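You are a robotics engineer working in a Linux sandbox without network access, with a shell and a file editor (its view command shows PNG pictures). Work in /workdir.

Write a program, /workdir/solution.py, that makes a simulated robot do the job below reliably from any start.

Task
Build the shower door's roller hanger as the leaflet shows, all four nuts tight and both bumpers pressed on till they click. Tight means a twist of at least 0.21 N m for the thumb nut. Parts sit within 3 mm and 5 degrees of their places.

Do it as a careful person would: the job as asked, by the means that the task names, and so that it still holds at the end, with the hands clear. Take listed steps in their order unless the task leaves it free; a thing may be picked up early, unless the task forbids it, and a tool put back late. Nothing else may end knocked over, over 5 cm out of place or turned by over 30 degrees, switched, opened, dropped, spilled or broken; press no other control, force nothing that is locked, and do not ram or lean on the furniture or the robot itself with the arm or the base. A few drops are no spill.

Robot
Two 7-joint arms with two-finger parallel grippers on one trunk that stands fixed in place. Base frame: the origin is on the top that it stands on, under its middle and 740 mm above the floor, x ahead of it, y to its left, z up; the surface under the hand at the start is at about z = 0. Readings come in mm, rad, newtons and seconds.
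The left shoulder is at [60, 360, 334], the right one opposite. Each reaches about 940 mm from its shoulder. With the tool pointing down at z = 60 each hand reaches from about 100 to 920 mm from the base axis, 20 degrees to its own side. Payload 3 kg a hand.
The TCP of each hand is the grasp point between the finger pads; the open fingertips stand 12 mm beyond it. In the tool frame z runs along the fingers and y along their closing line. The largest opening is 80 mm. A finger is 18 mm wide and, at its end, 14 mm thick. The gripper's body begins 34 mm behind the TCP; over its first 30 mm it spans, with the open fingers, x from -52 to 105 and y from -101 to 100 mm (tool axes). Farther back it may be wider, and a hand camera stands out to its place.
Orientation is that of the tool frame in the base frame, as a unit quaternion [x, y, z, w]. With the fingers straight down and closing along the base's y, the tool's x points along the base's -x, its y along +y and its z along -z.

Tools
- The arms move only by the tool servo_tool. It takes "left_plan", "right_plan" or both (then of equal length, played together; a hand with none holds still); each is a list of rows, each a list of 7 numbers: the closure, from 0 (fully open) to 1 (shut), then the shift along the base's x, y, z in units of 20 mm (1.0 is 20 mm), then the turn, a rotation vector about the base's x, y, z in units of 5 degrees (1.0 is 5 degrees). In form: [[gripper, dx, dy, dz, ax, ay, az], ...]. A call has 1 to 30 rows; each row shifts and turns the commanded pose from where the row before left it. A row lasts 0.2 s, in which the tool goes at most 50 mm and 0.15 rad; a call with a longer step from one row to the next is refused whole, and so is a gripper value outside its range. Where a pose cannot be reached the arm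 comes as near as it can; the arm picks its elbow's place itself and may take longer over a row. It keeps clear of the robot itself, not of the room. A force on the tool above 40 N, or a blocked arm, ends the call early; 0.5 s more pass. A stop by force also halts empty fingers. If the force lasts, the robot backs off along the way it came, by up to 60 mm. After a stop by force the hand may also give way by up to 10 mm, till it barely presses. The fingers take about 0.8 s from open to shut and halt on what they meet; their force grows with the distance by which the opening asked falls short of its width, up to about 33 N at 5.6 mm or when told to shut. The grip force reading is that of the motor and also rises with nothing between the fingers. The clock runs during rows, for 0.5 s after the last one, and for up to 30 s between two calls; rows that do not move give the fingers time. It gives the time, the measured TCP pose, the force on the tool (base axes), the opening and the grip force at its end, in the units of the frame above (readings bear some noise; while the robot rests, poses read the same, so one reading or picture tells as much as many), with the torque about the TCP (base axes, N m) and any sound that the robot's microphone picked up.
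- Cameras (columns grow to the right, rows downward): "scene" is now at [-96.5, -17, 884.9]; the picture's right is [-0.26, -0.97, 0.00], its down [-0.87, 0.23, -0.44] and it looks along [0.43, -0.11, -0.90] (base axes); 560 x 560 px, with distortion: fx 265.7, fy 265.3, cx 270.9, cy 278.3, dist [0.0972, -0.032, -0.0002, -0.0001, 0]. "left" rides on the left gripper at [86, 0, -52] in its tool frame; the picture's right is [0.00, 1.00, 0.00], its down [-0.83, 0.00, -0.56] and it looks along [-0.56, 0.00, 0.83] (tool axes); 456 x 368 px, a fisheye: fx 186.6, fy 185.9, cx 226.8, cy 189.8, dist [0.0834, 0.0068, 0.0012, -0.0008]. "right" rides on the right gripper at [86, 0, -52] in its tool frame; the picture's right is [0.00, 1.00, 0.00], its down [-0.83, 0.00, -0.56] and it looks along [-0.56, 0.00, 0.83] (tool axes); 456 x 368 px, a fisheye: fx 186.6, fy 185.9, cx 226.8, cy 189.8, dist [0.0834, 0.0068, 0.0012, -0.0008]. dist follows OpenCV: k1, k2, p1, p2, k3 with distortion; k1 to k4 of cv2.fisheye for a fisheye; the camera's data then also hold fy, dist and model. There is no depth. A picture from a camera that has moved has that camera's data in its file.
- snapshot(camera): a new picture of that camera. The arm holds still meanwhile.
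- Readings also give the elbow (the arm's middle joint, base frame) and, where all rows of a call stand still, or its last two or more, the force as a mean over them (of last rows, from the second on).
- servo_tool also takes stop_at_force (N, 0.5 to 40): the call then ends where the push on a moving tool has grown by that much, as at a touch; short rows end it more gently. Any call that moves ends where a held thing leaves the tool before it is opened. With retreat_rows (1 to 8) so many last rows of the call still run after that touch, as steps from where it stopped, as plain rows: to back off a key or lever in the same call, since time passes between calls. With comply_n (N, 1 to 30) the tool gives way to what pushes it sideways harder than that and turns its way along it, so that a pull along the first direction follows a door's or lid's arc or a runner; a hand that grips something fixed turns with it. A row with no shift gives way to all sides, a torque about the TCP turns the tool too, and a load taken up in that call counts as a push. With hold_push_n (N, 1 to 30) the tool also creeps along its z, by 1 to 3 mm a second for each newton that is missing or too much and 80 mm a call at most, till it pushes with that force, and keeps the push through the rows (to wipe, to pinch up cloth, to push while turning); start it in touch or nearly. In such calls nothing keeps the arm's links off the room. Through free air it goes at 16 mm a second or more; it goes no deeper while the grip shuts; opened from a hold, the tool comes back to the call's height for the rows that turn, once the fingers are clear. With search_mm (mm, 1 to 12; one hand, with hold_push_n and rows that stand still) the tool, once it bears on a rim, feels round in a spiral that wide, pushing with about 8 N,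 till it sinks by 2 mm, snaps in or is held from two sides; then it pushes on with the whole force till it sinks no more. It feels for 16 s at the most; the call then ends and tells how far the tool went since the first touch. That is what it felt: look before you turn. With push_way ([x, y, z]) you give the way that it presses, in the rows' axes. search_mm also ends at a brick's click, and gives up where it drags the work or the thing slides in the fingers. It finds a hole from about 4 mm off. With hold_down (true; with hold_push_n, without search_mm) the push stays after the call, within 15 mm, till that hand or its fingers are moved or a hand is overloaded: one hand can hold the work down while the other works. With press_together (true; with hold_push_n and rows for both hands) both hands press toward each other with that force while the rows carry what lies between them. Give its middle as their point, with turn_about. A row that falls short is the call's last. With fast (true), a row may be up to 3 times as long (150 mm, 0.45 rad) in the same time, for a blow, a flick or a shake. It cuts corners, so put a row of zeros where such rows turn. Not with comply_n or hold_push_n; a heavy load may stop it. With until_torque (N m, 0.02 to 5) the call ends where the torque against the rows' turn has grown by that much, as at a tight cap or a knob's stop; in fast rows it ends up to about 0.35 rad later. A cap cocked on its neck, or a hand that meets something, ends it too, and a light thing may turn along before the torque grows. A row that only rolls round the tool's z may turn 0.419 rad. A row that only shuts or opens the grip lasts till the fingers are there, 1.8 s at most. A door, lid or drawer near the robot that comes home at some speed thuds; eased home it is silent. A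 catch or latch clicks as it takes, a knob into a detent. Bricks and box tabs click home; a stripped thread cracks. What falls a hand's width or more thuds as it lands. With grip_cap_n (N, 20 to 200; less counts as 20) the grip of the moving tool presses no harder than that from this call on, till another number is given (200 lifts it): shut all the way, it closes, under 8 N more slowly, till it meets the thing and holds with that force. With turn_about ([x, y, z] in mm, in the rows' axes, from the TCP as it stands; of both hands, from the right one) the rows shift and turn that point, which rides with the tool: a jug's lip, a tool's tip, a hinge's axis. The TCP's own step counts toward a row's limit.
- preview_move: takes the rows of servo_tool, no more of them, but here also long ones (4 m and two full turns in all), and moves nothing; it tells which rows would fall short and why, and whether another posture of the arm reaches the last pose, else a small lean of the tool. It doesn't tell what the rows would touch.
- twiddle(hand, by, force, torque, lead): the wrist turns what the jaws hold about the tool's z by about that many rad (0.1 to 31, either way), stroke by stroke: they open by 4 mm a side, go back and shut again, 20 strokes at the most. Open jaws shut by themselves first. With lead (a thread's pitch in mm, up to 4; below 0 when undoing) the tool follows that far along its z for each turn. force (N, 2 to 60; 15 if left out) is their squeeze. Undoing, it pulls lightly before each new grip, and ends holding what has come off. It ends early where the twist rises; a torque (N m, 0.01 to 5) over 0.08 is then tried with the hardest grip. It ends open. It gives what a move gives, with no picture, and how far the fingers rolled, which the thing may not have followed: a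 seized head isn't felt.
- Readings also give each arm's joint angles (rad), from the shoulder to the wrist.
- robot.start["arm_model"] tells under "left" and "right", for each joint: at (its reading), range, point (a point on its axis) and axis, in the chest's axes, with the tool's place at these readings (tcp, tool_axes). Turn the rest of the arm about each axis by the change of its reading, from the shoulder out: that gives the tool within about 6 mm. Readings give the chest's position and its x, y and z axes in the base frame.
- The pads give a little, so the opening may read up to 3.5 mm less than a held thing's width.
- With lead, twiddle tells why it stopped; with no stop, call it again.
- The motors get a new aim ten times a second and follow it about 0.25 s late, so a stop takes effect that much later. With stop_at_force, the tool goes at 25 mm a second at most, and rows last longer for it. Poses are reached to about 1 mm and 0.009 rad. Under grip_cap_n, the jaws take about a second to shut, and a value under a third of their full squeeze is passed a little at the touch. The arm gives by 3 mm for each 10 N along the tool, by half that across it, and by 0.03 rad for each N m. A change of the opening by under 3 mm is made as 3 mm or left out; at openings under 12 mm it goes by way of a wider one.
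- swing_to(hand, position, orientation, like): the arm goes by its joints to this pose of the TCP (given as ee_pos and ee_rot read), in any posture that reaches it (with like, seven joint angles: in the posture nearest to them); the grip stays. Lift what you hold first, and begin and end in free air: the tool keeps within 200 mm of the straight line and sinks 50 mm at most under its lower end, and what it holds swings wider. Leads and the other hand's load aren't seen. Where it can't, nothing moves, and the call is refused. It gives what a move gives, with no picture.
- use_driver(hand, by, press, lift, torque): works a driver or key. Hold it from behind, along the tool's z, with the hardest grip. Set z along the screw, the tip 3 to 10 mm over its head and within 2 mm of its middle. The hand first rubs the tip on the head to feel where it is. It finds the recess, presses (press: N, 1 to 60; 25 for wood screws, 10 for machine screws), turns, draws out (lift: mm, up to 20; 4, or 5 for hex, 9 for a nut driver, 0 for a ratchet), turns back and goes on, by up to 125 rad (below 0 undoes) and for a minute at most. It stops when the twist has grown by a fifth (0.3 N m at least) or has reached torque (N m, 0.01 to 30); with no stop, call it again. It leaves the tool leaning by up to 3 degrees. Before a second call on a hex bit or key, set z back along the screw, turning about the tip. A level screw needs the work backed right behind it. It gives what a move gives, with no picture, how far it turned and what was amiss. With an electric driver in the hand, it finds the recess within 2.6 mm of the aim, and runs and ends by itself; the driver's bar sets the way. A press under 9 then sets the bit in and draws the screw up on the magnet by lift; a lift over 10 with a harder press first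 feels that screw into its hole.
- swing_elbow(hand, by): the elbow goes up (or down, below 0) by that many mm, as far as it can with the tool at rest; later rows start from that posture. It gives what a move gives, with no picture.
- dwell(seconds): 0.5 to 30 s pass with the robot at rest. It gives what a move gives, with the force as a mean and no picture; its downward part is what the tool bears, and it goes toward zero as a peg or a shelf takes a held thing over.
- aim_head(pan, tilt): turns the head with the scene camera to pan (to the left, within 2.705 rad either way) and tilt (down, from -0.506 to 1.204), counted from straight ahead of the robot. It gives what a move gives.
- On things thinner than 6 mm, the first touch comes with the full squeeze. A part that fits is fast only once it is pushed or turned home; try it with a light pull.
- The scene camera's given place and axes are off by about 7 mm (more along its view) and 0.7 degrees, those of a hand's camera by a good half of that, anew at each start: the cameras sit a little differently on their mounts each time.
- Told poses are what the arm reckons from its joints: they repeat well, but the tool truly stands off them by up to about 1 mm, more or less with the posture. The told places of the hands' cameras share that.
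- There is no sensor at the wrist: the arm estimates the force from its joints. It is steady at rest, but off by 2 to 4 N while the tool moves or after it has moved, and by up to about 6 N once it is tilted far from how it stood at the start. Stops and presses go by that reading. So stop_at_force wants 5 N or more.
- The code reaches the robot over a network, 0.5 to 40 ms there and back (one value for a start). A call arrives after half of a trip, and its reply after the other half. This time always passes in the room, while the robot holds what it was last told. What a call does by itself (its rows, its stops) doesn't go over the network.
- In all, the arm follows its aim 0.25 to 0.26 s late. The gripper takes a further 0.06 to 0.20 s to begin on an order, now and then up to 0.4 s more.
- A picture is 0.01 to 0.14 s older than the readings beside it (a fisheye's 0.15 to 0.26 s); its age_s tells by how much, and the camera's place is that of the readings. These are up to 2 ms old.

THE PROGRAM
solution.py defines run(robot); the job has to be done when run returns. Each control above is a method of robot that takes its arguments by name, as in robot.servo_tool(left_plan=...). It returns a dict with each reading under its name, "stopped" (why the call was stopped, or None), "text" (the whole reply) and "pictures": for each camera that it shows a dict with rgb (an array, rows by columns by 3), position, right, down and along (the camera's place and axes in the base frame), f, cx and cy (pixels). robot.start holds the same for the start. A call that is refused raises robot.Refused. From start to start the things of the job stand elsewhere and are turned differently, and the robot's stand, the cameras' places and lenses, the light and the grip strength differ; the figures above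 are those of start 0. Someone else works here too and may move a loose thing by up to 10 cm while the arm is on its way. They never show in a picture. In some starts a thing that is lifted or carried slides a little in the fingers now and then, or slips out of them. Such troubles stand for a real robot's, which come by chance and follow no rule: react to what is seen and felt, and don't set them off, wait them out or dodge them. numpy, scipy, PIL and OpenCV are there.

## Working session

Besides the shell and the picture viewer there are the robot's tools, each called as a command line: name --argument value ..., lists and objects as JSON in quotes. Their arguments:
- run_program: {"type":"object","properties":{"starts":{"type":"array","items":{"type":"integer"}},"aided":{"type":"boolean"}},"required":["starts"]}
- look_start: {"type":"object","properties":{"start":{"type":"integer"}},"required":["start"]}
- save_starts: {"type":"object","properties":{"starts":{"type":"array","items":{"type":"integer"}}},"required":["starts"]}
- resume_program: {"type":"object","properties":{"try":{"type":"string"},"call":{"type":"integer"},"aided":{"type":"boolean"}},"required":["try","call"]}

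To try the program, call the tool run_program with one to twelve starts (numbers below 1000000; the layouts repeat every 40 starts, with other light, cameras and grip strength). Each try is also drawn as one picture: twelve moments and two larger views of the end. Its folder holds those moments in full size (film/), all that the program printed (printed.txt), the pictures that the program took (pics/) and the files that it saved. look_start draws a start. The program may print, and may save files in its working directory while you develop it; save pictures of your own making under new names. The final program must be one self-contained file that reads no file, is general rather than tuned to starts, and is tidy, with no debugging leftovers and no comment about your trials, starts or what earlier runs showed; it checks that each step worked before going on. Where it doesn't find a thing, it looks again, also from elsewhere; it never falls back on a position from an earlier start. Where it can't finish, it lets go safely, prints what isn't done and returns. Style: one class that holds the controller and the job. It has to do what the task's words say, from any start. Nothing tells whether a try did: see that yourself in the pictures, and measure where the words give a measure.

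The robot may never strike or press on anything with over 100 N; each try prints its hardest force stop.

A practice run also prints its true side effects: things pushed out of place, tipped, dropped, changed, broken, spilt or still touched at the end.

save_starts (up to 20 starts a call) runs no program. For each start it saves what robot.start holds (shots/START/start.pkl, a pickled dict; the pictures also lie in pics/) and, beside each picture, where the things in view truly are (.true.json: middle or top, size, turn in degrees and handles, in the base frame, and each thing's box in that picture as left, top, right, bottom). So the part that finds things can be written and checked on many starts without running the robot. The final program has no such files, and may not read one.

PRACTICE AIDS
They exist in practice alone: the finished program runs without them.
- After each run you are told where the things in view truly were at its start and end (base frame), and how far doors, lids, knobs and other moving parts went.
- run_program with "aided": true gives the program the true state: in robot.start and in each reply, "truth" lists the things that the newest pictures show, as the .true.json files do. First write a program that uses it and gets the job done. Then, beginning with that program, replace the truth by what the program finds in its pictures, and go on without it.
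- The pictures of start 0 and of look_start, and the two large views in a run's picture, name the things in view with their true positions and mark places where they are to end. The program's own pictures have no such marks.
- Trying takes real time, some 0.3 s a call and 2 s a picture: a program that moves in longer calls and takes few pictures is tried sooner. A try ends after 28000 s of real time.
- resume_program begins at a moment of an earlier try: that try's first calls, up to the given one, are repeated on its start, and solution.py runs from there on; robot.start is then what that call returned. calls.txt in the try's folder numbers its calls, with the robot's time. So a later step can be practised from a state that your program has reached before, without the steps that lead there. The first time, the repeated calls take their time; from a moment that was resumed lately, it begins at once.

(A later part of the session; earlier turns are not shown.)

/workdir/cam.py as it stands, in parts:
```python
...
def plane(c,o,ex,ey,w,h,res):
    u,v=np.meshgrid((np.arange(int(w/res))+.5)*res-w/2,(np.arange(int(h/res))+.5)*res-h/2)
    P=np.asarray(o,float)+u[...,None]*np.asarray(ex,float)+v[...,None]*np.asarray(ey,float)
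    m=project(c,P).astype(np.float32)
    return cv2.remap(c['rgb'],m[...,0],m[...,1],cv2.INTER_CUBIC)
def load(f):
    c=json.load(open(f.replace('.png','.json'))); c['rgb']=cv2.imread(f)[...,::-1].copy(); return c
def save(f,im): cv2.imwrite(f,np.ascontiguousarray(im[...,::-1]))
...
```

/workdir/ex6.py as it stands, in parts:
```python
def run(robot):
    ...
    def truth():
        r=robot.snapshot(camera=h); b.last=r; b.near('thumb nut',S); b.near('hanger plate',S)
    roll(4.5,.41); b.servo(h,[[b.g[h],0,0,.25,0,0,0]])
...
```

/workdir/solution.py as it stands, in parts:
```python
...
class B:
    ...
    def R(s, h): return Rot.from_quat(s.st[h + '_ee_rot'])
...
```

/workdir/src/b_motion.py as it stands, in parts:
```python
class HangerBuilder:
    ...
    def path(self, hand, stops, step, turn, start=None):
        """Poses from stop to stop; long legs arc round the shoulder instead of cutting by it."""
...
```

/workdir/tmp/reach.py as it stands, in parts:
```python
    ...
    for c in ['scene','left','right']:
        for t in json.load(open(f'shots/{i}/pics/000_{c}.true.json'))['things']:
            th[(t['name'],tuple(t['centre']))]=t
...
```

View /workdir/tmp/a.png

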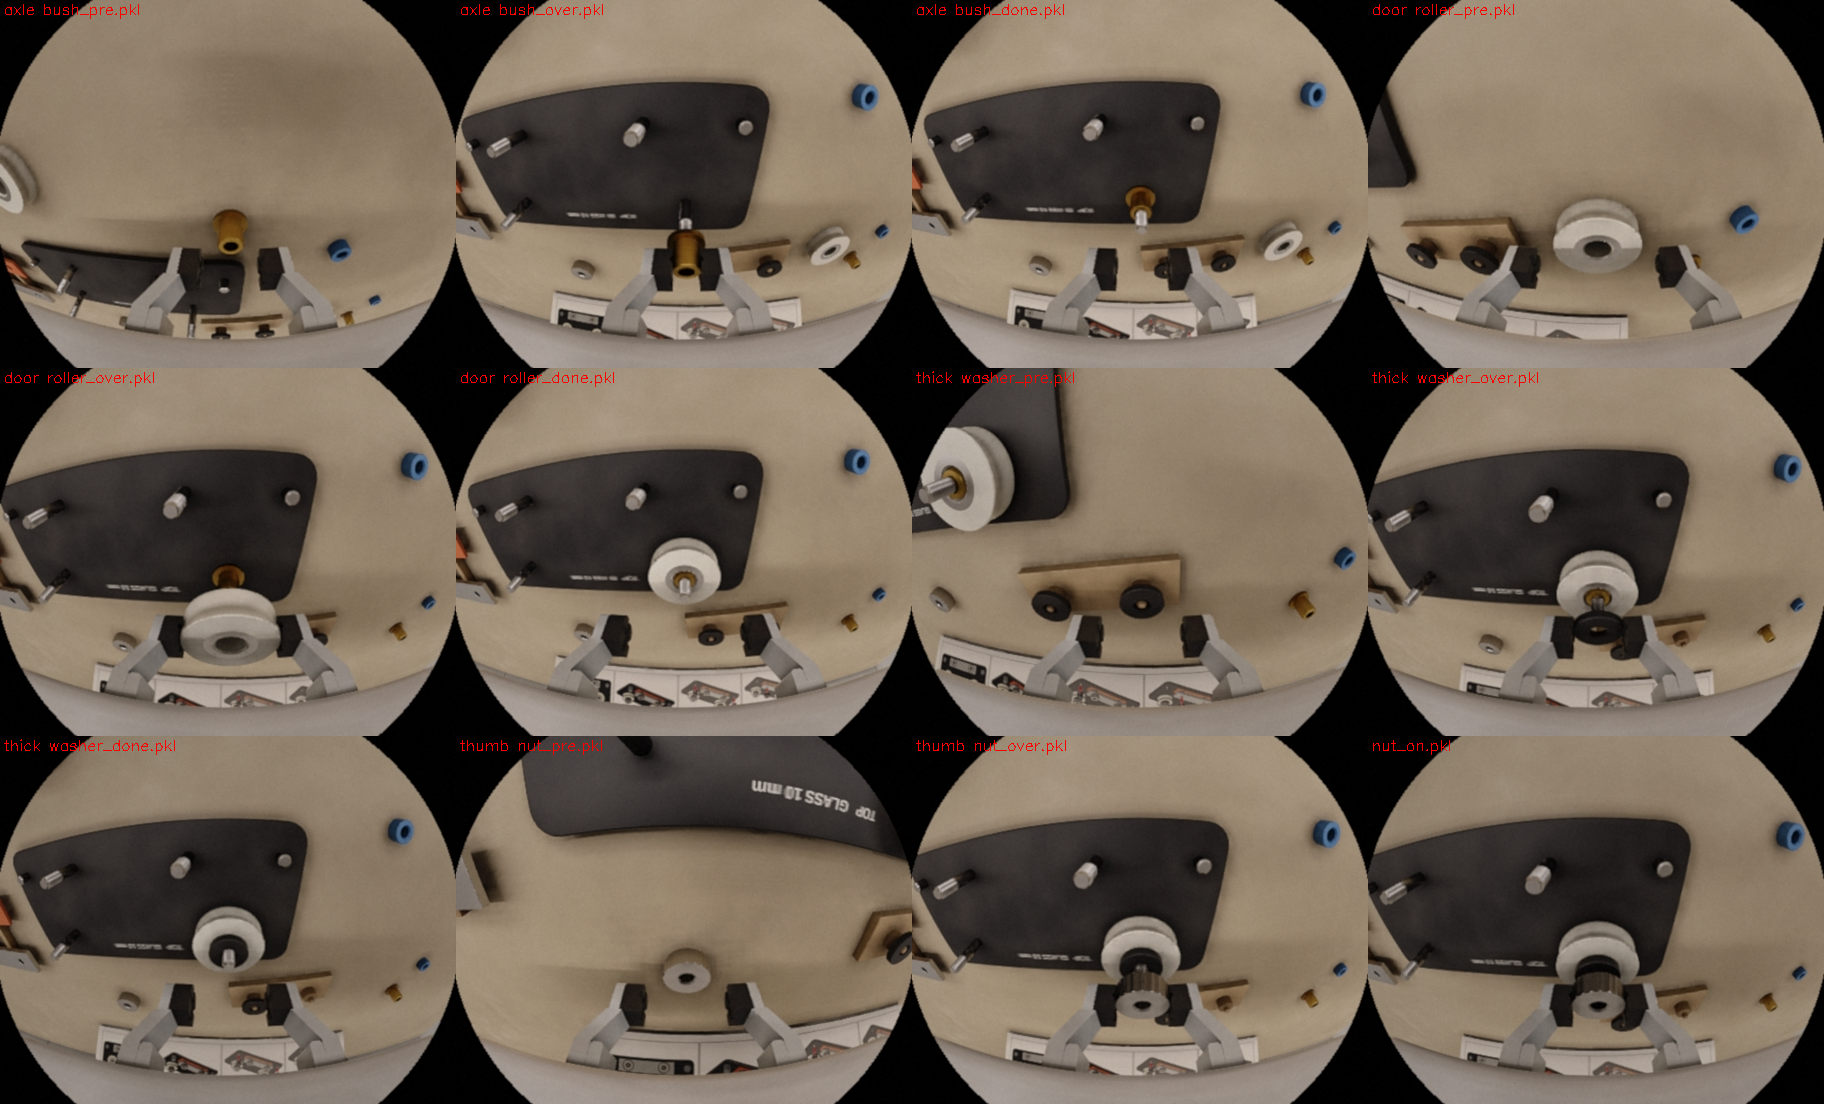

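View /workdir/tmp/b.png

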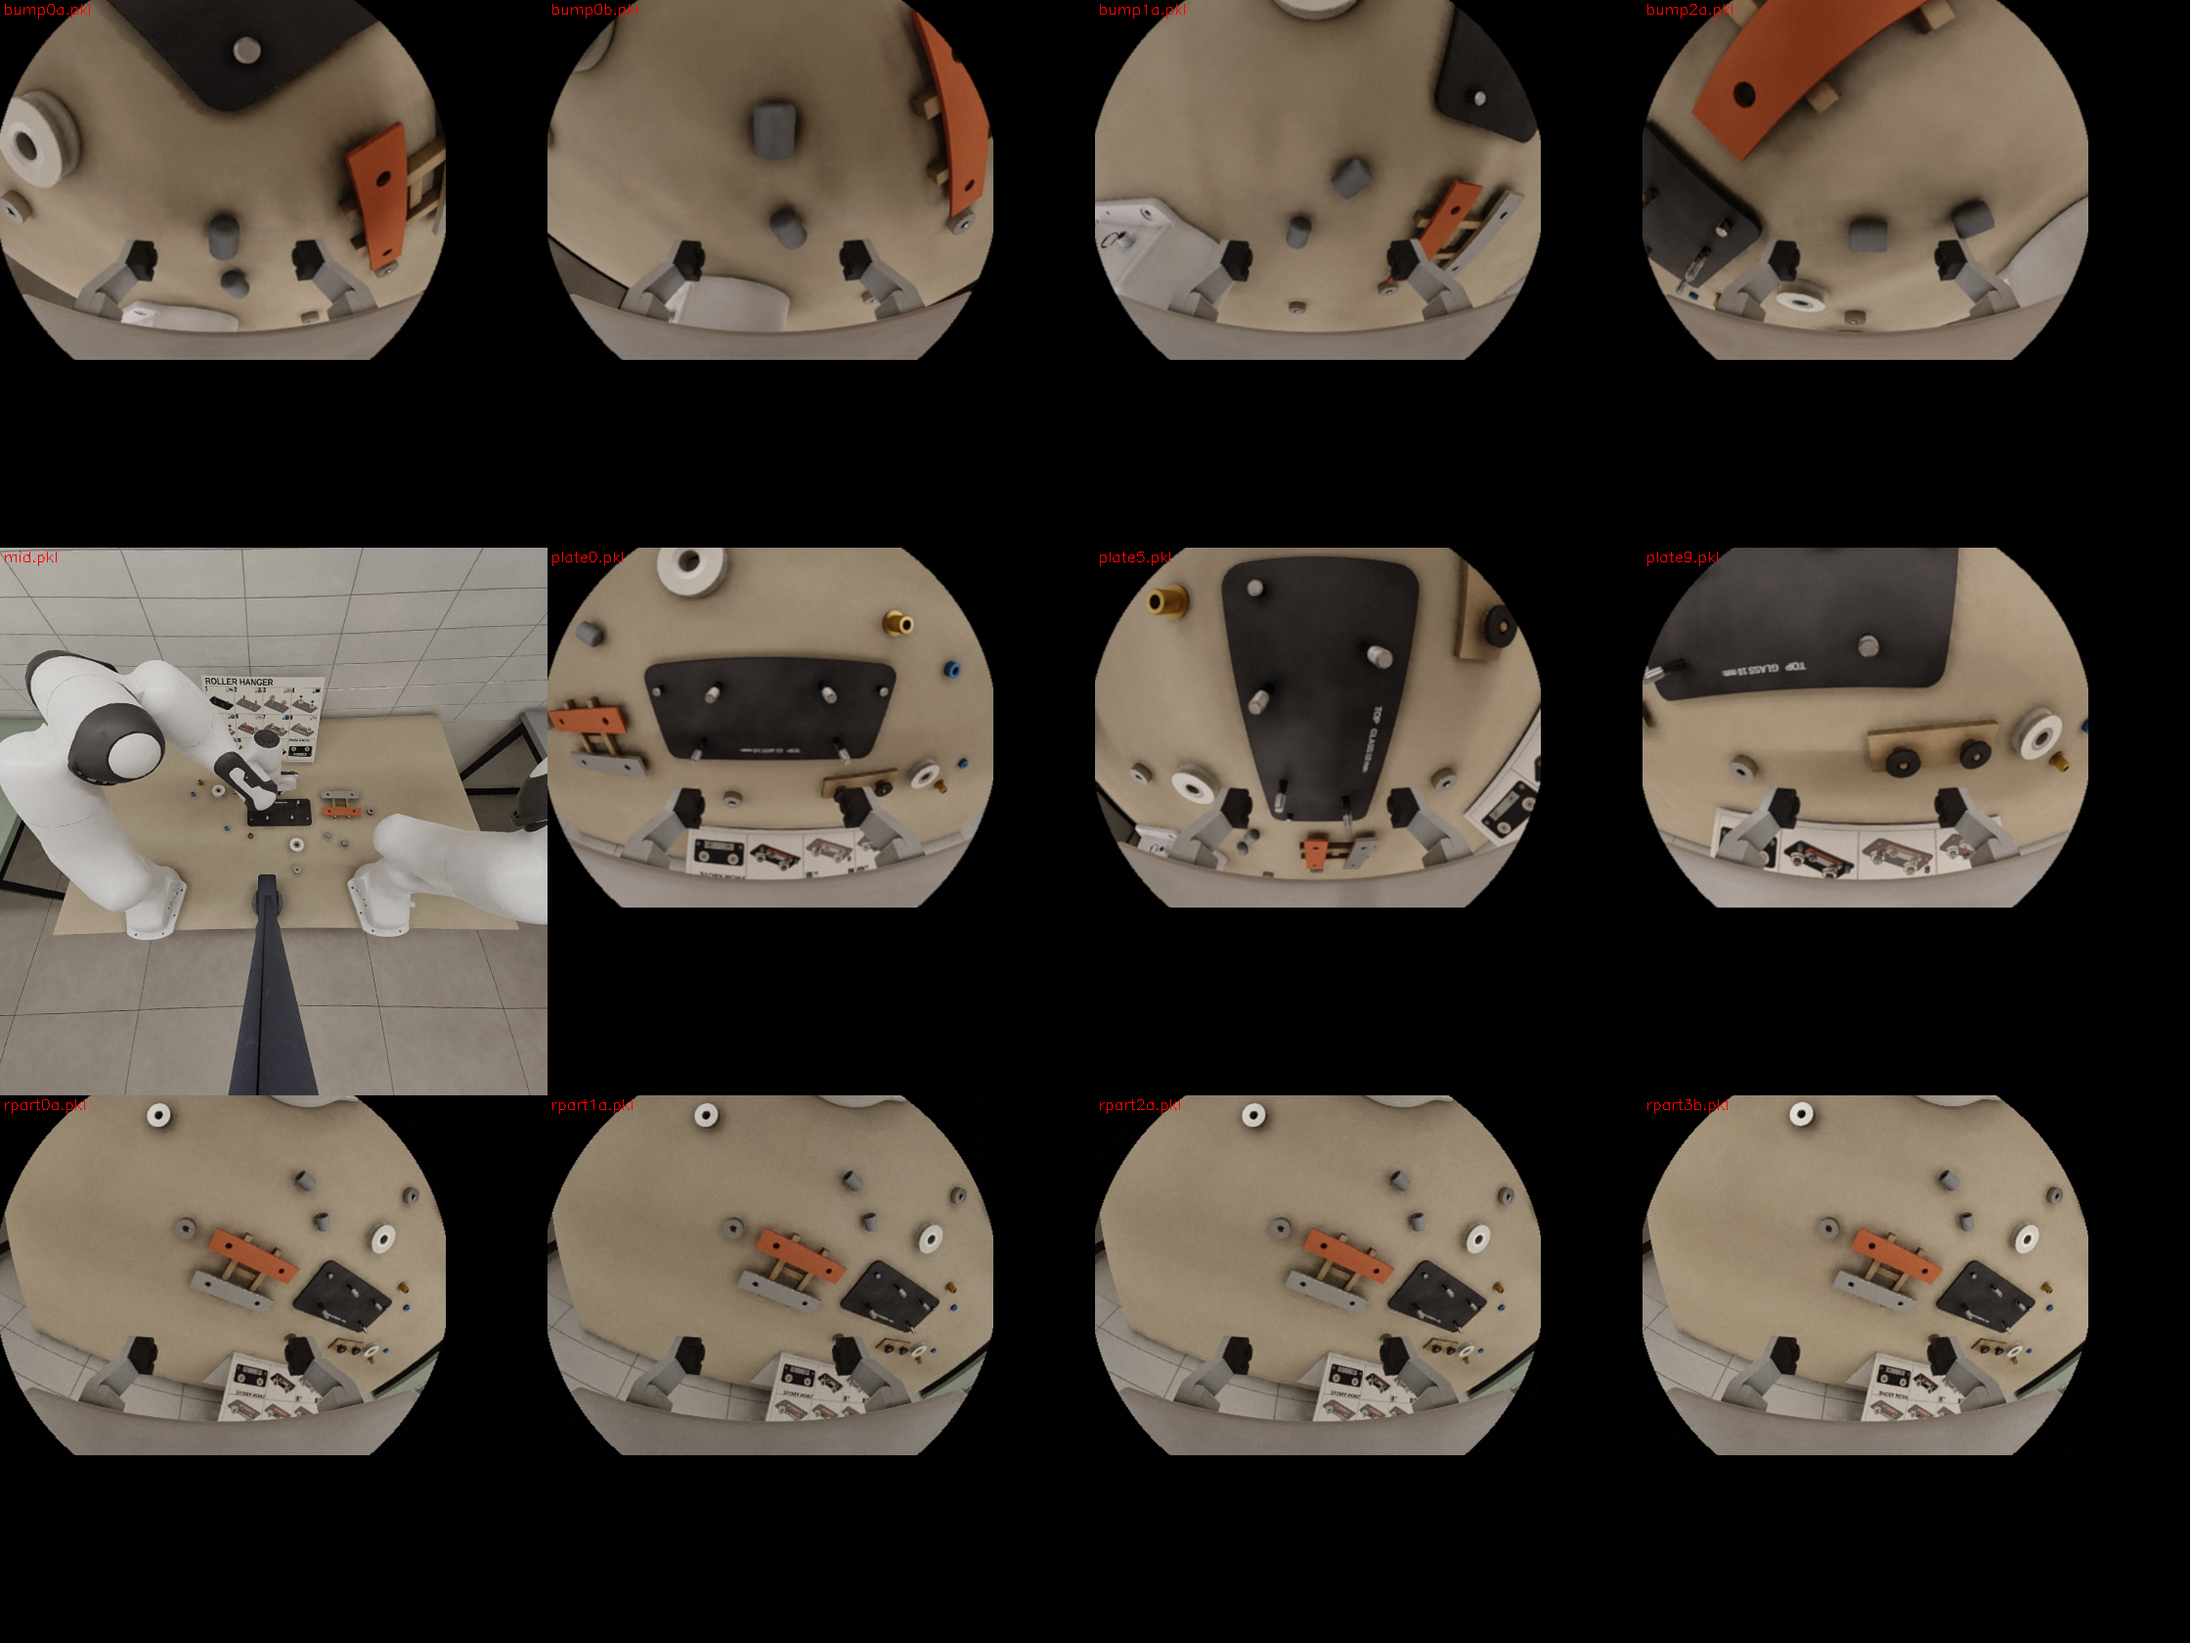

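```bash
cd /workdir; cat > tmp/ortho.py <<'E'
import sys; sys.path.insert(0,'/workdir')
from cam import *
ims=[]
for i in range(20):
    c=load(f'shots/{i}/pics/000_scene.png')
    im=plane(c,(320,0,0),(0,-1,0),(-1,0,0),1500,1000,3.2)
    im=np.ascontiguousarray(im); cv2.putText(im,str(i),(3,14),0,.5,(255,0,0),1); ims.append(im)
save('tmp/a.png',np.vstack([np.hstack(ims[i:i+4]) for i in range(0,20,4)]))
import json
for i in range(40):
    for c in ['scene','left','right']:
        for t in json.load(open(f'shots/{i}/pics/000_{c}.true.json'))['things']:
            if t['name'] in('hanger plate','leaflet','assembly leaflet') or 'leaf' in t['name']: print(i,t['name'],t['centre'],t['yaw'],t['size'])
E
python3 tmp/ortho.py | sort -u -k1,1n -k2,2 | head -80
```

```text
2 leaflet [621.0, 127.0, 133.0] -88.0 [420.0, 193.0, 265.0]
4 leaflet [582.0, 95.0, 133.0] -92.0 [420.0, 193.0, 265.0]
9 leaflet [664.0, 62.0, 133.0] -92.0 [420.0, 193.0, 265.0]
20 leaflet [616.0, -61.0, 133.0] -82.0 [420.0, 193.0, 265.0]
30 leaflet [672.0, 65.0, 133.0] -92.0 [420.0, 193.0, 265.0]
33 leaflet [628.0, 102.0, 133.0] -96.0 [420.0, 193.0, 265.0]
```

View /workdir/tmp/a.png

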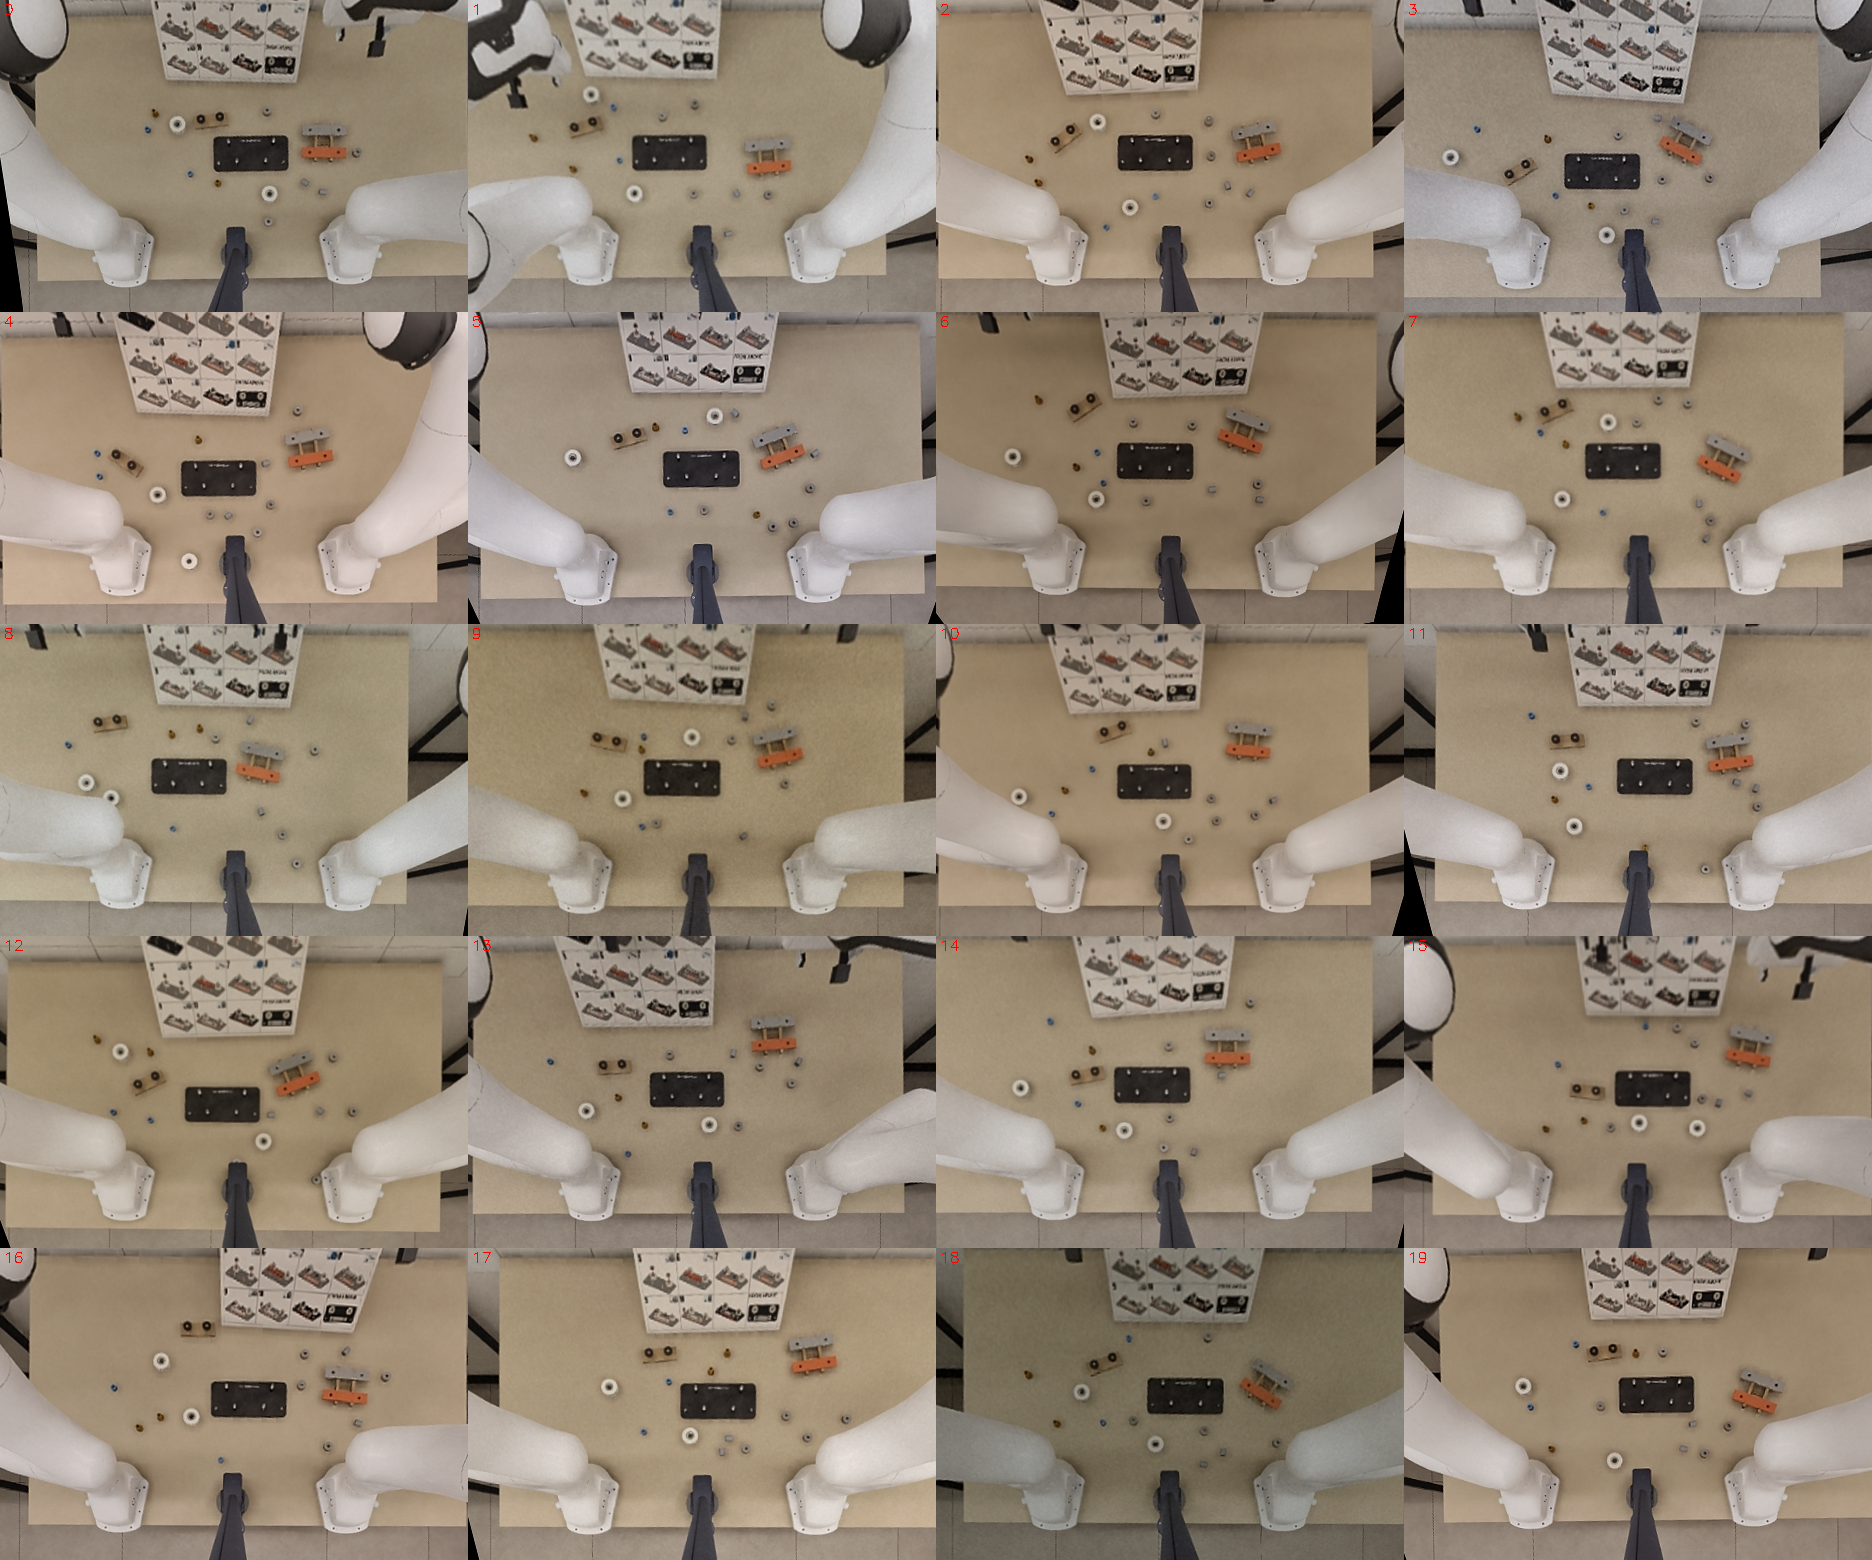

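```bash
cd /workdir; python3 - <<'E'
import pickle,numpy as np
from scipy.spatial.transform import Rotation as R
for i in range(40):
    s=pickle.load(open(f'shots/{i}/start.pkl','rb'))
    print(i,*[f"{np.round(s[h+'_ee_pos']).astype(int)} {np.round(R.from_quat(s[h+'_ee_rot']).as_euler('zyx',degrees=True)).astype(int)} q3 {s[h+'_joint angles'][2]:.2f}" for h in('left','right')],s['head pan, tilt'],np.round(s['pictures']['scene']['position']))
print(s.keys()); print(s['arm_model']['left'])
E
cat runs/007_start0/solution.py | sed -n '/^def run/,$p'; cat runs/007_start0/calls.txt | head -20
```

```text
0 [644  55 289] [ 180    0 -180] q3 0.16 [ 477 -296  261] [ 180    0 -180] q3 0.08 [-0.262, 1.114] [-96. -17. 885.]
1 [375 381 260] [-180    0 -180] q3 0.05 [694 -32 258] [-180    0  180] q3 0.05 [0.262, 1.159] [-100.   16.  882.]
2 [567 229 284] [ 180    0 -180] q3 0.09 [ 610 -208  244] [ 180    0 -180] q3 0.09 [0.086, 1.162] [-98.   5. 882.]
3 [524 305 301] [ 180    0 -180] q3 0.06 [ 682 -143  270] [-180    0  180] q3 0.09 [0.265, 1.161] [-100.   16.  882.]
4 [543 352 257] [ 180    0 -180] q3 0.02 [692 -45 264] [ 180    0 -180] q3 0.04 [0.176, 1.22] [-104.   10.  878.]
5 [598 149 252] [ 180    0 -180] q3 0.07 [ 560 -397  327] [ 180    0 -180] q3 0.01 [0.058, 1.147] [-97.   4. 883.]
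6 [557 385 238] [ 180    0 -180] q3 0.01 [557 -56 308] [ 180    0 -180] q3 0.09 [0.19, 1.047] [-91.  13. 890.]
7 [590 361 320] [-180    0  180] q3 -0.00 [ 518 -151  328] [-180    0 -180] q3 0.10 [0.096, 1.201] [-101.    6.  880.]
8 [534 407 264] [-180    0 -180] q3 0.04 [537 -82 262] [-180    0 -180] q3 0.08 [0.195, 1.178] [-100.   12.  881.]
9 [568 186 340] [ 180    0 -180] q3 0.12 [ 508 -268  308] [ 180    0 -180] q3 0.10 [0.052, 1.133] [-96.   3. 884.]
10 [616 267 239] [ 180    0 -180] q3 0.06 [ 561 -159  329] [ 180    0 -180] q3 0.08 [0.145, 1.1] [-94.  10. 886.]
11 [524 196 272] [ 180    0 -180] q3 0.08 [ 584 -230  269] [ 180    0 -180] q3 0.09 [-0.124, 1.129] [-96.  -8. 884.]
12 [579 331 341] [ 180    0 -180] q3 0.03 [ 612 -237  301] [-180    0 -180] q3 0.08 [0.023, 1.201] [-101.    1.  880.]
13 [588 195 243] [ 180    0 -180] q3 0.09 [ 448 -252  321] [-180    0 -180] q3 -0.36 [0.155, 1.124] [-96.  10. 884.]
14 [580 306 249] [ 180    0 -180] q3 0.05 [ 563 -170  300] [ 180    0 -180] q3 0.08 [0.159, 1.124] [-96.  10. 884.]
15 [555  71 243] [ 180    0 -180] q3 -0.21 [ 454 -326  274] [-180    0  180] q3 0.08 [-0.019, 1.105] [-94.  -1. 886.]
16 [664 141 330] [ 180    0 -180] q3 0.12 [ 486 -306  335] [180   0 180] q3 0.08 [-0.079, 1.127] [-96.  -5. 884.]
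17 [612 298 344] [ 180    0 -180] q3 0.06 [ 620 -286  261] [ 180    0 -180] q3 0.04 [-0.091, 1.201] [-101.   -5.  880.]
18 [497 178 311] [ 180    0 -180] q3 0.20 [ 612 -308  317] [-180    0 -180] q3 0.01 [0.138, 1.115] [-95.   9. 885.]
19 [611 132 252] [ 180    0 -180] q3 0.09 [ 544 -358  264] [ 180    0 -180] q3 0.00 [-0.038, 1.166] [-98.  -2. 882.]
20 [625  21 318] [ 180    0 -180] q3 0.09 [ 463 -475  345] [ 180    0 -180] q3 -0.00 [-0.091, 1.152] [-98.  -6. 882.]
21 [430 516 248] [ 180    0 -180] q3 0.04 [484  30 285] [ 180    0 -180] q3 0.10 [0.302, 1.114] [-97.  20. 885.]
22 [444 526 346] [ 180    0 -180] q3 0.01 [484  30 273] [-180    0 -180] q3 0.09 [0.14, 1.196] [-101.    8.  880.]
23 [557 323 262] [ 180    0 -180] q3 0.01 [ 623 -197  279] [ 180    0 -180] q3 0.11 [0.241, 1.136] [-98.  15. 884.]
24 [475 241 331] [ 180    0 -180] q3 0.17 [ 636 -197  316] [180   0 180] q3 0.10 [-0.052, 1.169] [-99.  -3. 881.]
25 [575 125 328] [ 180    0 -180] q3 0.07 [ 580 -332  332] [ 180    0 -180] q3 0.05 [0.028, 1.127] [-95.   2. 884.]
26 [ 550 -100  341] [180   0 180] q3 0.10 [ 422 -445  249] [ 180    0 -180] q3 0.02 [-0.405, 1.091] [-98. -27. 886.]
27 [560 102 321] [180   0 180] q3 0.07 [ 562 -394  255] [ 180    0 -180] q3 0.00 [-0.077, 1.119] [-95.  -5. 885.]
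28 [650 191 276] [ 180    0 -180] q3 0.08 [ 636 -272  320] [ 180    0 -180] q3 0.08 [0.087, 1.084] [-92.   6. 887.]
29 [543 220 326] [ 180    0 -180] q3 0.09 [ 477 -195  336] [ 180    0 -180] q3 0.17 [-0.122, 1.131] [-96.  -8. 884.]
30 [684 134 239] [ 180    0 -180] q3 0.09 [ 557 -376  323] [ 180    0 -180] q3 0.02 [0.232, 0.96] [-85.  18. 896.]
31 [580 307 288] [ 180    0 -180] q3 0.02 [ 597 -232  242] [ 180    0 -180] q3 0.11 [-0.084, 1.084] [-92.  -6. 887.]
32 [517 -19 257] [180   0 180] q3 0.06 [ 414 -346  286] [ 180    0 -180] q3 0.05 [-0.241, 1.171] [-100.  -15.  881.]
33 [554 310 288] [180   0 180] q3 0.04 [ 580 -225  259] [ 180    0 -180] q3 0.09 [0.276, 1.117] [-97.  18. 885.]
34 [530 253 239] [ 180    0 -180] q3 0.11 [ 548 -171  289] [180   0 180] q3 0.08 [0.209, 1.101] [-95.  14. 886.]
35 [577 262 243] [ 180    0 -180] q3 0.08 [ 596 -243  278] [ 180    0 -180] q3 0.09 [-0.073, 1.058] [-90.  -5. 889.]
36 [526  91 328] [ 180    0 -180] q3 0.13 [ 500 -302  337] [ 180    0 -180] q3 0.08 [0.049, 1.117] [-94.   3. 885.]
37 [544 426 255] [ 180    0 -180] q3 -0.00 [ 591 -103  262] [ 180    0 -180] q3 0.07 [0.014, 1.066] [-91.   1. 888.]
38 [485 -24 340] [ 180    0 -180] q3 0.08 [ 410 -532  246] [ 180    0 -180] q3 0.04 [-0.445, 1.098] [-100.  -29.  886.]
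39 [341 510 284] [180   0 180] q3 -0.56 [555  70 325] [ 180    0 -180] q3 0.07 [0.283, 1.127] [-98.  18. 884.]
dict_keys(['stopped', 'text', 't', 'left_ee_pos', 'left_ee_rot', 'left_wrist_force', 'left_ft_torque', 'left_gripper_width', 'left_grasp_force', 'left_joint angles', 'left_elbow', 'right_ee_pos', 'right_ee_rot', 'right_wrist_force', 'right_ft_torque', 'right_gripper_width', 'right_grasp_force', 'right_joint angles', 'right_elbow', 'chest position', 'chest axes', 'head pan, tilt', 'pictures', 'arm_model'])
{'at': [0.07121, -0.79308, -0.56339, 2.8112, -0.44488, 1.08507, -0.12497], 'range': [[-2.86234, 2.86234], [-1.72788, 1.72788], [-2.86234, 2.86234], [0.10472, 3.03687], [-2.86234, 2.86234], [-0.57596, 3.12414], [-3.64774, 2.07694]], 'point': [[60.0, 360.0, 0.0], [60.0, 360.0, 0.0], [-164.6, 376.0, 221.8], [-112.6, 416.5, 271.5], [254.1, 498.8, 157.4], [254.1, 498.8, 157.4], [341.2, 509.9, 50.3]], 'axis': [[0.0, 0.0, -1.0], [0.0711, 0.9975, 0.0], [0.7107, -0.0506, -0.7017], [-0.3137, 0.8699, -0.3805], [-0.8765, -0.1113, 0.4683], [-0.1261, 0.992, -0.0003], [0.0016, 0.0005, 1.0]], 'slides': [False, False, False, False, False, False, False], 'tcp': [341.0, 509.8, -49.7], 'tool_axes': [[-1.0, -0.0015, 0.0016], [-0.0015, 1.0, -0.0005], [-0.0016, -0.0005, -1.0]]}
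def run(robot):
    b = B(robot)
    b.go('right', [270, -724, 350], pose(-60))
    b.go('left', [400, 150, 250], pose())
    for i,(p,R) in enumerate([([330,-50,110],pose(0)),([330,-50,110],pose(55)),([330,-50,110],pose(-60)),([330,-50,110],pose(-120)),([330,-50,110],pose(-175)),([330,-50,70],pose(-90)),([330,-50,70],pose(0)),([400,-50,70],pose(0)),([400,-50,160],pose(0)),([430,20,70],pose(0)),([430,-120,70],pose(0)),([380,-95,70],pose(0)),([380,-5,70],pose(0))]):
        b.go('left',p,R); b.look('left',f'plate{i}')
    b.snap('right'); robot.aim_head(pan=1.5,tilt=0.3); b.snap('scene','roomL'); r=b.look('left','x'); print([t for t in r['truth']])
    robot.aim_head(pan=-1.5,tilt=0.3); b.snap('scene','roomR')
    robot.aim_head(pan=0,tilt=1.15); b.snap('scene','mid')
    b.go('left',[330,-100,120],pose(-90))
    for i,y in enumerate([-129,-39,-219]):
        b.go('left',[234,-221,80],pose(y)); b.go('left',[234,-221,30],pose(y)); b.look('left',f'bump{i}a')
        b.go('left',np.array([234,-221,40])+pose(y).apply([-70,0,0]),pose(y)); b.look('left',f'bump{i}b')
    b.go('left',[250,0,200],pose(-180)); b.look('left','pole0')
    b.go('left',[250,50,250],pose(-180,-50)); b.look('left','pole1')
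    b.go('left',[50,130,250],pose(-180,0))
    b.go('left',[250,50,250],pose(-90))
    b.go('left',[400,300,250],pose(0))
    b.go('left',[400,520,120],pose(0))
    for lean in (0,-30,-40,-50,-60,30,40,45,50,60):
        b.go('left',[400,520,120],pose(0,lean),g=.6)
        b.go('left',[400,520,65],pose(0,lean))
        r=b.go('left',[400,520,0],pose(0,lean),step=5,stop_at_force=6); print('LEAN',lean,b.p('left'),r['left_ft_torque'])
        if lean==0: print(r['text'])
        b.go('left',[400,520,120],pose(0,lean))
    b.go('left',[400,200,150],pose(0))
    for tgt in ([42,-250,15],[157,-286,15],[206,-469,15],[200,300,15]):
        print(tgt, robot.preview_move(left_plan=[[0,*((np.array([tgt[0],tgt[1],150])-b.p('left'))/20),0,0,-18],[0,0,0,-135/20,0,0,0]]))
1 3.3 s servo_tool
2 5.3 s servo_tool
3 7.4 s servo_tool
4 8.4 s dwell
5 8.4 s snapshot
6 10.3 s servo_tool
7 11.3 s dwell
8 11.3 s snapshot
9 14.8 s servo_tool
10 15.8 s dwell
11 15.8 s snapshot
12 17.9 s servo_tool
13 18.9 s dwell
14 18.9 s snapshot
15 20.9 s servo_tool
16 21.9 s dwell
17 21.9 s snapshot
18 24.6 s servo_tool
19 25.6 s dwell
20 25.6 s snapshot
```

```bash
cd /workdir; ls runs/008_start0/pics | head -20; cat runs/008_start0/pics/005_left.json 2>/dev/null; cat shots/0/pics/000_scene.json; python3 - <<'E'
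import pickle,numpy as np,cv2
r=pickle.load(open('runs/008_start0/nut_on.pkl','rb')); print({k:(v if k!='pictures' else {a:{x:(type(y).__name__) for x,y in b.items()} for a,b in v.items()}) for k,v in r.items() if k!='truth'})
ims=[]
for i in [3,5,9,13,18,4]:
    s=pickle.load(open(f'shots/{i}/start.pkl','rb'))
    row=[]
    for c in ('scene','left'):
        im=s['pictures'][c]['rgb']; print(i,c,im.shape,s['pictures'][c]['f'],s['pictures'][c]['cx'],s['pictures'][c]['cy'])
E
grep -n "fall short" runs/007_start0/printed.txt | cut -c1-900
```

```text
000_left.json
000_left.png
000_right.json
000_right.png
000_scene.json
000_scene.png
006_left.json
006_left.png
015_left.json
015_left.png
027_left.json
027_left.png
032_left.json
032_left.png
036_left.json
036_left.png
039_left.json
039_left.png
053_left.json
053_left.png
{"position": [-96.5, -17.0, 884.9], "right": [-0.258, -0.9661, 0.0], "down": [-0.8668, 0.2315, -0.4416], "along": [0.4267, -0.114, -0.8972], "f": 265.7, "cx": 270.9, "cy": 278.3, "fy": 265.3, "dist": [0.0972, -0.032, -0.0002, -0.0001, 0], "model": "radial", "age_s": 0.04}{'stopped': None, 'text': 'taken', 'taken': '', 'pictures': {'left': {'position': 'ndarray', 'right': 'ndarray', 'down': 'ndarray', 'along': 'ndarray', 'f': 'float', 'cx': 'float', 'cy': 'float', 'fy': 'float', 'dist': 'ndarray', 'model': 'str', 'age_s': 'float', 'rgb': 'ndarray'}}, 'left_ee_pos': [355.6, 20.3, 54.3], 'left_ee_rot': [0.0, 1.0, 0.003, 0.001], 'left_wrist_force': [-1.7, 1.8, -0.2], 'left_ft_torque': [-0.14, -0.29, 0.18], 'left_gripper_width': 26.6, 'left_grasp_force': 33.1, 'left_joint angles': [0.407, 0.353, 0.372, 2.524, -0.438, 0.318, 1.176], 'left_elbow': [214.9, 260.9, 603.9], "left joints allow a turn about the tool's z of": [5.236, -1.92], 'left_mean force': [-1.68, 1.86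, -0.24]}
3 scene (560, 560, 3) 254.3 270.9 278.3
3 left (368, 456, 3) 186.6 226.8 189.8
5 scene (560, 560, 3) 281.9 270.9 278.3
5 left (368, 456, 3) 186.6 226.8 189.8
9 scene (560, 560, 3) 237.8 270.9 278.3
9 left (368, 456, 3) 186.6 226.8 189.8
13 scene (560, 560, 3) 254.1 270.9 278.3
13 left (368, 456, 3) 186.6 226.8 189.8
18 scene (560, 560, 3) 230.2 270.9 278.3
18 left (368, 456, 3) 186.6 226.8 189.8
4 scene (560, 560, 3) 256.0 270.9 278.3
4 left (368, 456, 3) 186.6 226.8 189.8
106:[42, -250, 15] {'stopped': None, 'text': 'left hand would fall short: row 1, 2 (row 1: the arm would meet the other arm; short by 100.0 mm and 0.279 rad; no clear posture reaches the last pose from here)', 'left hand would fall short': 'row 1, 2 (row 1: the arm would meet the other arm; short by 100.0 mm and 0.279 rad; no clear posture reaches the last pose from here)', 'truth': [{'name': 'gasket strip', 'centre': [325.0, -281.0, 14.0], 'size': [140.0, 32.0, 4.0], 'yaw': -91.0, 'tilt': 0, 'foot_top_z': [12.0, 16.0]}, {'name': 'clamp bar', 'centre': [395.0, -283.0, 15.0], 'size': [140.0, 32.0, 6.0], 'yaw': -91.0, 'tilt': 0, 'foot_top_z': [12.0, 18.0]}, {'name': 'axle bush', 'centre': [465.0, 257.0, 10.0], 'size': [22.0, 22.0, 20.0], 'yaw': -117.0, 'tilt': 0, 'foot_top_z': [0.0, 20.0]}, {'name': 'door roller', 'centre': [423.0, 183.0, 8.0], 'size': [50.0, 50.0, 16.0], 'yaw': 113.0, 'ti
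107:[157, -286, 15] {'stopped': None, 'text': 'left hand would fall short: row 1, 2 (row 1: the arm would meet the other arm; short by 76.0 mm and 0.209 rad; no clear posture reaches the last pose from here)', 'left hand would fall short': 'row 1, 2 (row 1: the arm would meet the other arm; short by 76.0 mm and 0.209 rad; no clear posture reaches the last pose from here)', 'truth': [{'name': 'gasket strip', 'centre': [325.0, -281.0, 14.0], 'size': [140.0, 32.0, 4.0], 'yaw': -91.0, 'tilt': 0, 'foot_top_z': [12.0, 16.0]}, {'name': 'clamp bar', 'centre': [395.0, -283.0, 15.0], 'size': [140.0, 32.0, 6.0], 'yaw': -91.0, 'tilt': 0, 'foot_top_z': [12.0, 18.0]}, {'name': 'axle bush', 'centre': [465.0, 257.0, 10.0], 'size': [22.0, 22.0, 20.0], 'yaw': -117.0, 'tilt': 0, 'foot_top_z': [0.0, 20.0]}, {'name': 'door roller', 'centre': [423.0, 183.0, 8.0], 'size': [50.0, 50.0, 16.0], 'yaw': 113.0, 'til
108:[206, -469, 15] {'stopped': None, 'text': 'left hand would fall short: row 1, 2 (row 1: the arm would meet the other arm; short by 166.0 mm and 0.367 rad; no clear posture reaches the last pose from here)', 'left hand would fall short': 'row 1, 2 (row 1: the arm would meet the other arm; short by 166.0 mm and 0.367 rad; no clear posture reaches the last pose from here)', 'truth': [{'name': 'gasket strip', 'centre': [325.0, -281.0, 14.0], 'size': [140.0, 32.0, 4.0], 'yaw': -91.0, 'tilt': 0, 'foot_top_z': [12.0, 16.0]}, {'name': 'clamp bar', 'centre': [395.0, -283.0, 15.0], 'size': [140.0, 32.0, 6.0], 'yaw': -91.0, 'tilt': 0, 'foot_top_z': [12.0, 18.0]}, {'name': 'axle bush', 'centre': [465.0, 257.0, 10.0], 'size': [22.0, 22.0, 20.0], 'yaw': -117.0, 'tilt': 0, 'foot_top_z': [0.0, 20.0]}, {'name': 'door roller', 'centre': [423.0, 183.0, 8.0], 'size': [50.0, 50.0, 16.0], 'yaw': 113.0, 't
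109:[200, 300, 15] {'stopped': None, 'text': "left hand would fall short: row 1, 2 (row 1: the arm would meet the robot's body; short by 127.0 mm and 0.89 rad; no clear posture reaches the last pose from here)", 'left hand would fall short': "row 1, 2 (row 1: the arm would meet the robot's body; short by 127.0 mm and 0.89 rad; no clear posture reaches the last pose from here)", 'truth': [{'name': 'gasket strip', 'centre': [325.0, -281.0, 14.0], 'size': [140.0, 32.0, 4.0], 'yaw': -91.0, 'tilt': 0, 'foot_top_z': [12.0, 16.0]}, {'name': 'clamp bar', 'centre': [395.0, -283.0, 15.0], 'size': [140.0, 32.0, 6.0], 'yaw': -91.0, 'tilt': 0, 'foot_top_z': [12.0, 18.0]}, {'name': 'axle bush', 'centre': [465.0, 257.0, 10.0], 'size': [22.0, 22.0, 20.0], 'yaw': -117.0, 'tilt': 0, 'foot_top_z': [0.0, 20.0]}, {'name': 'door roller', 'centre': [423.0, 183.0, 8.0], 'size': [50.0, 50.0, 16.0], 'yaw': 113.0,
```

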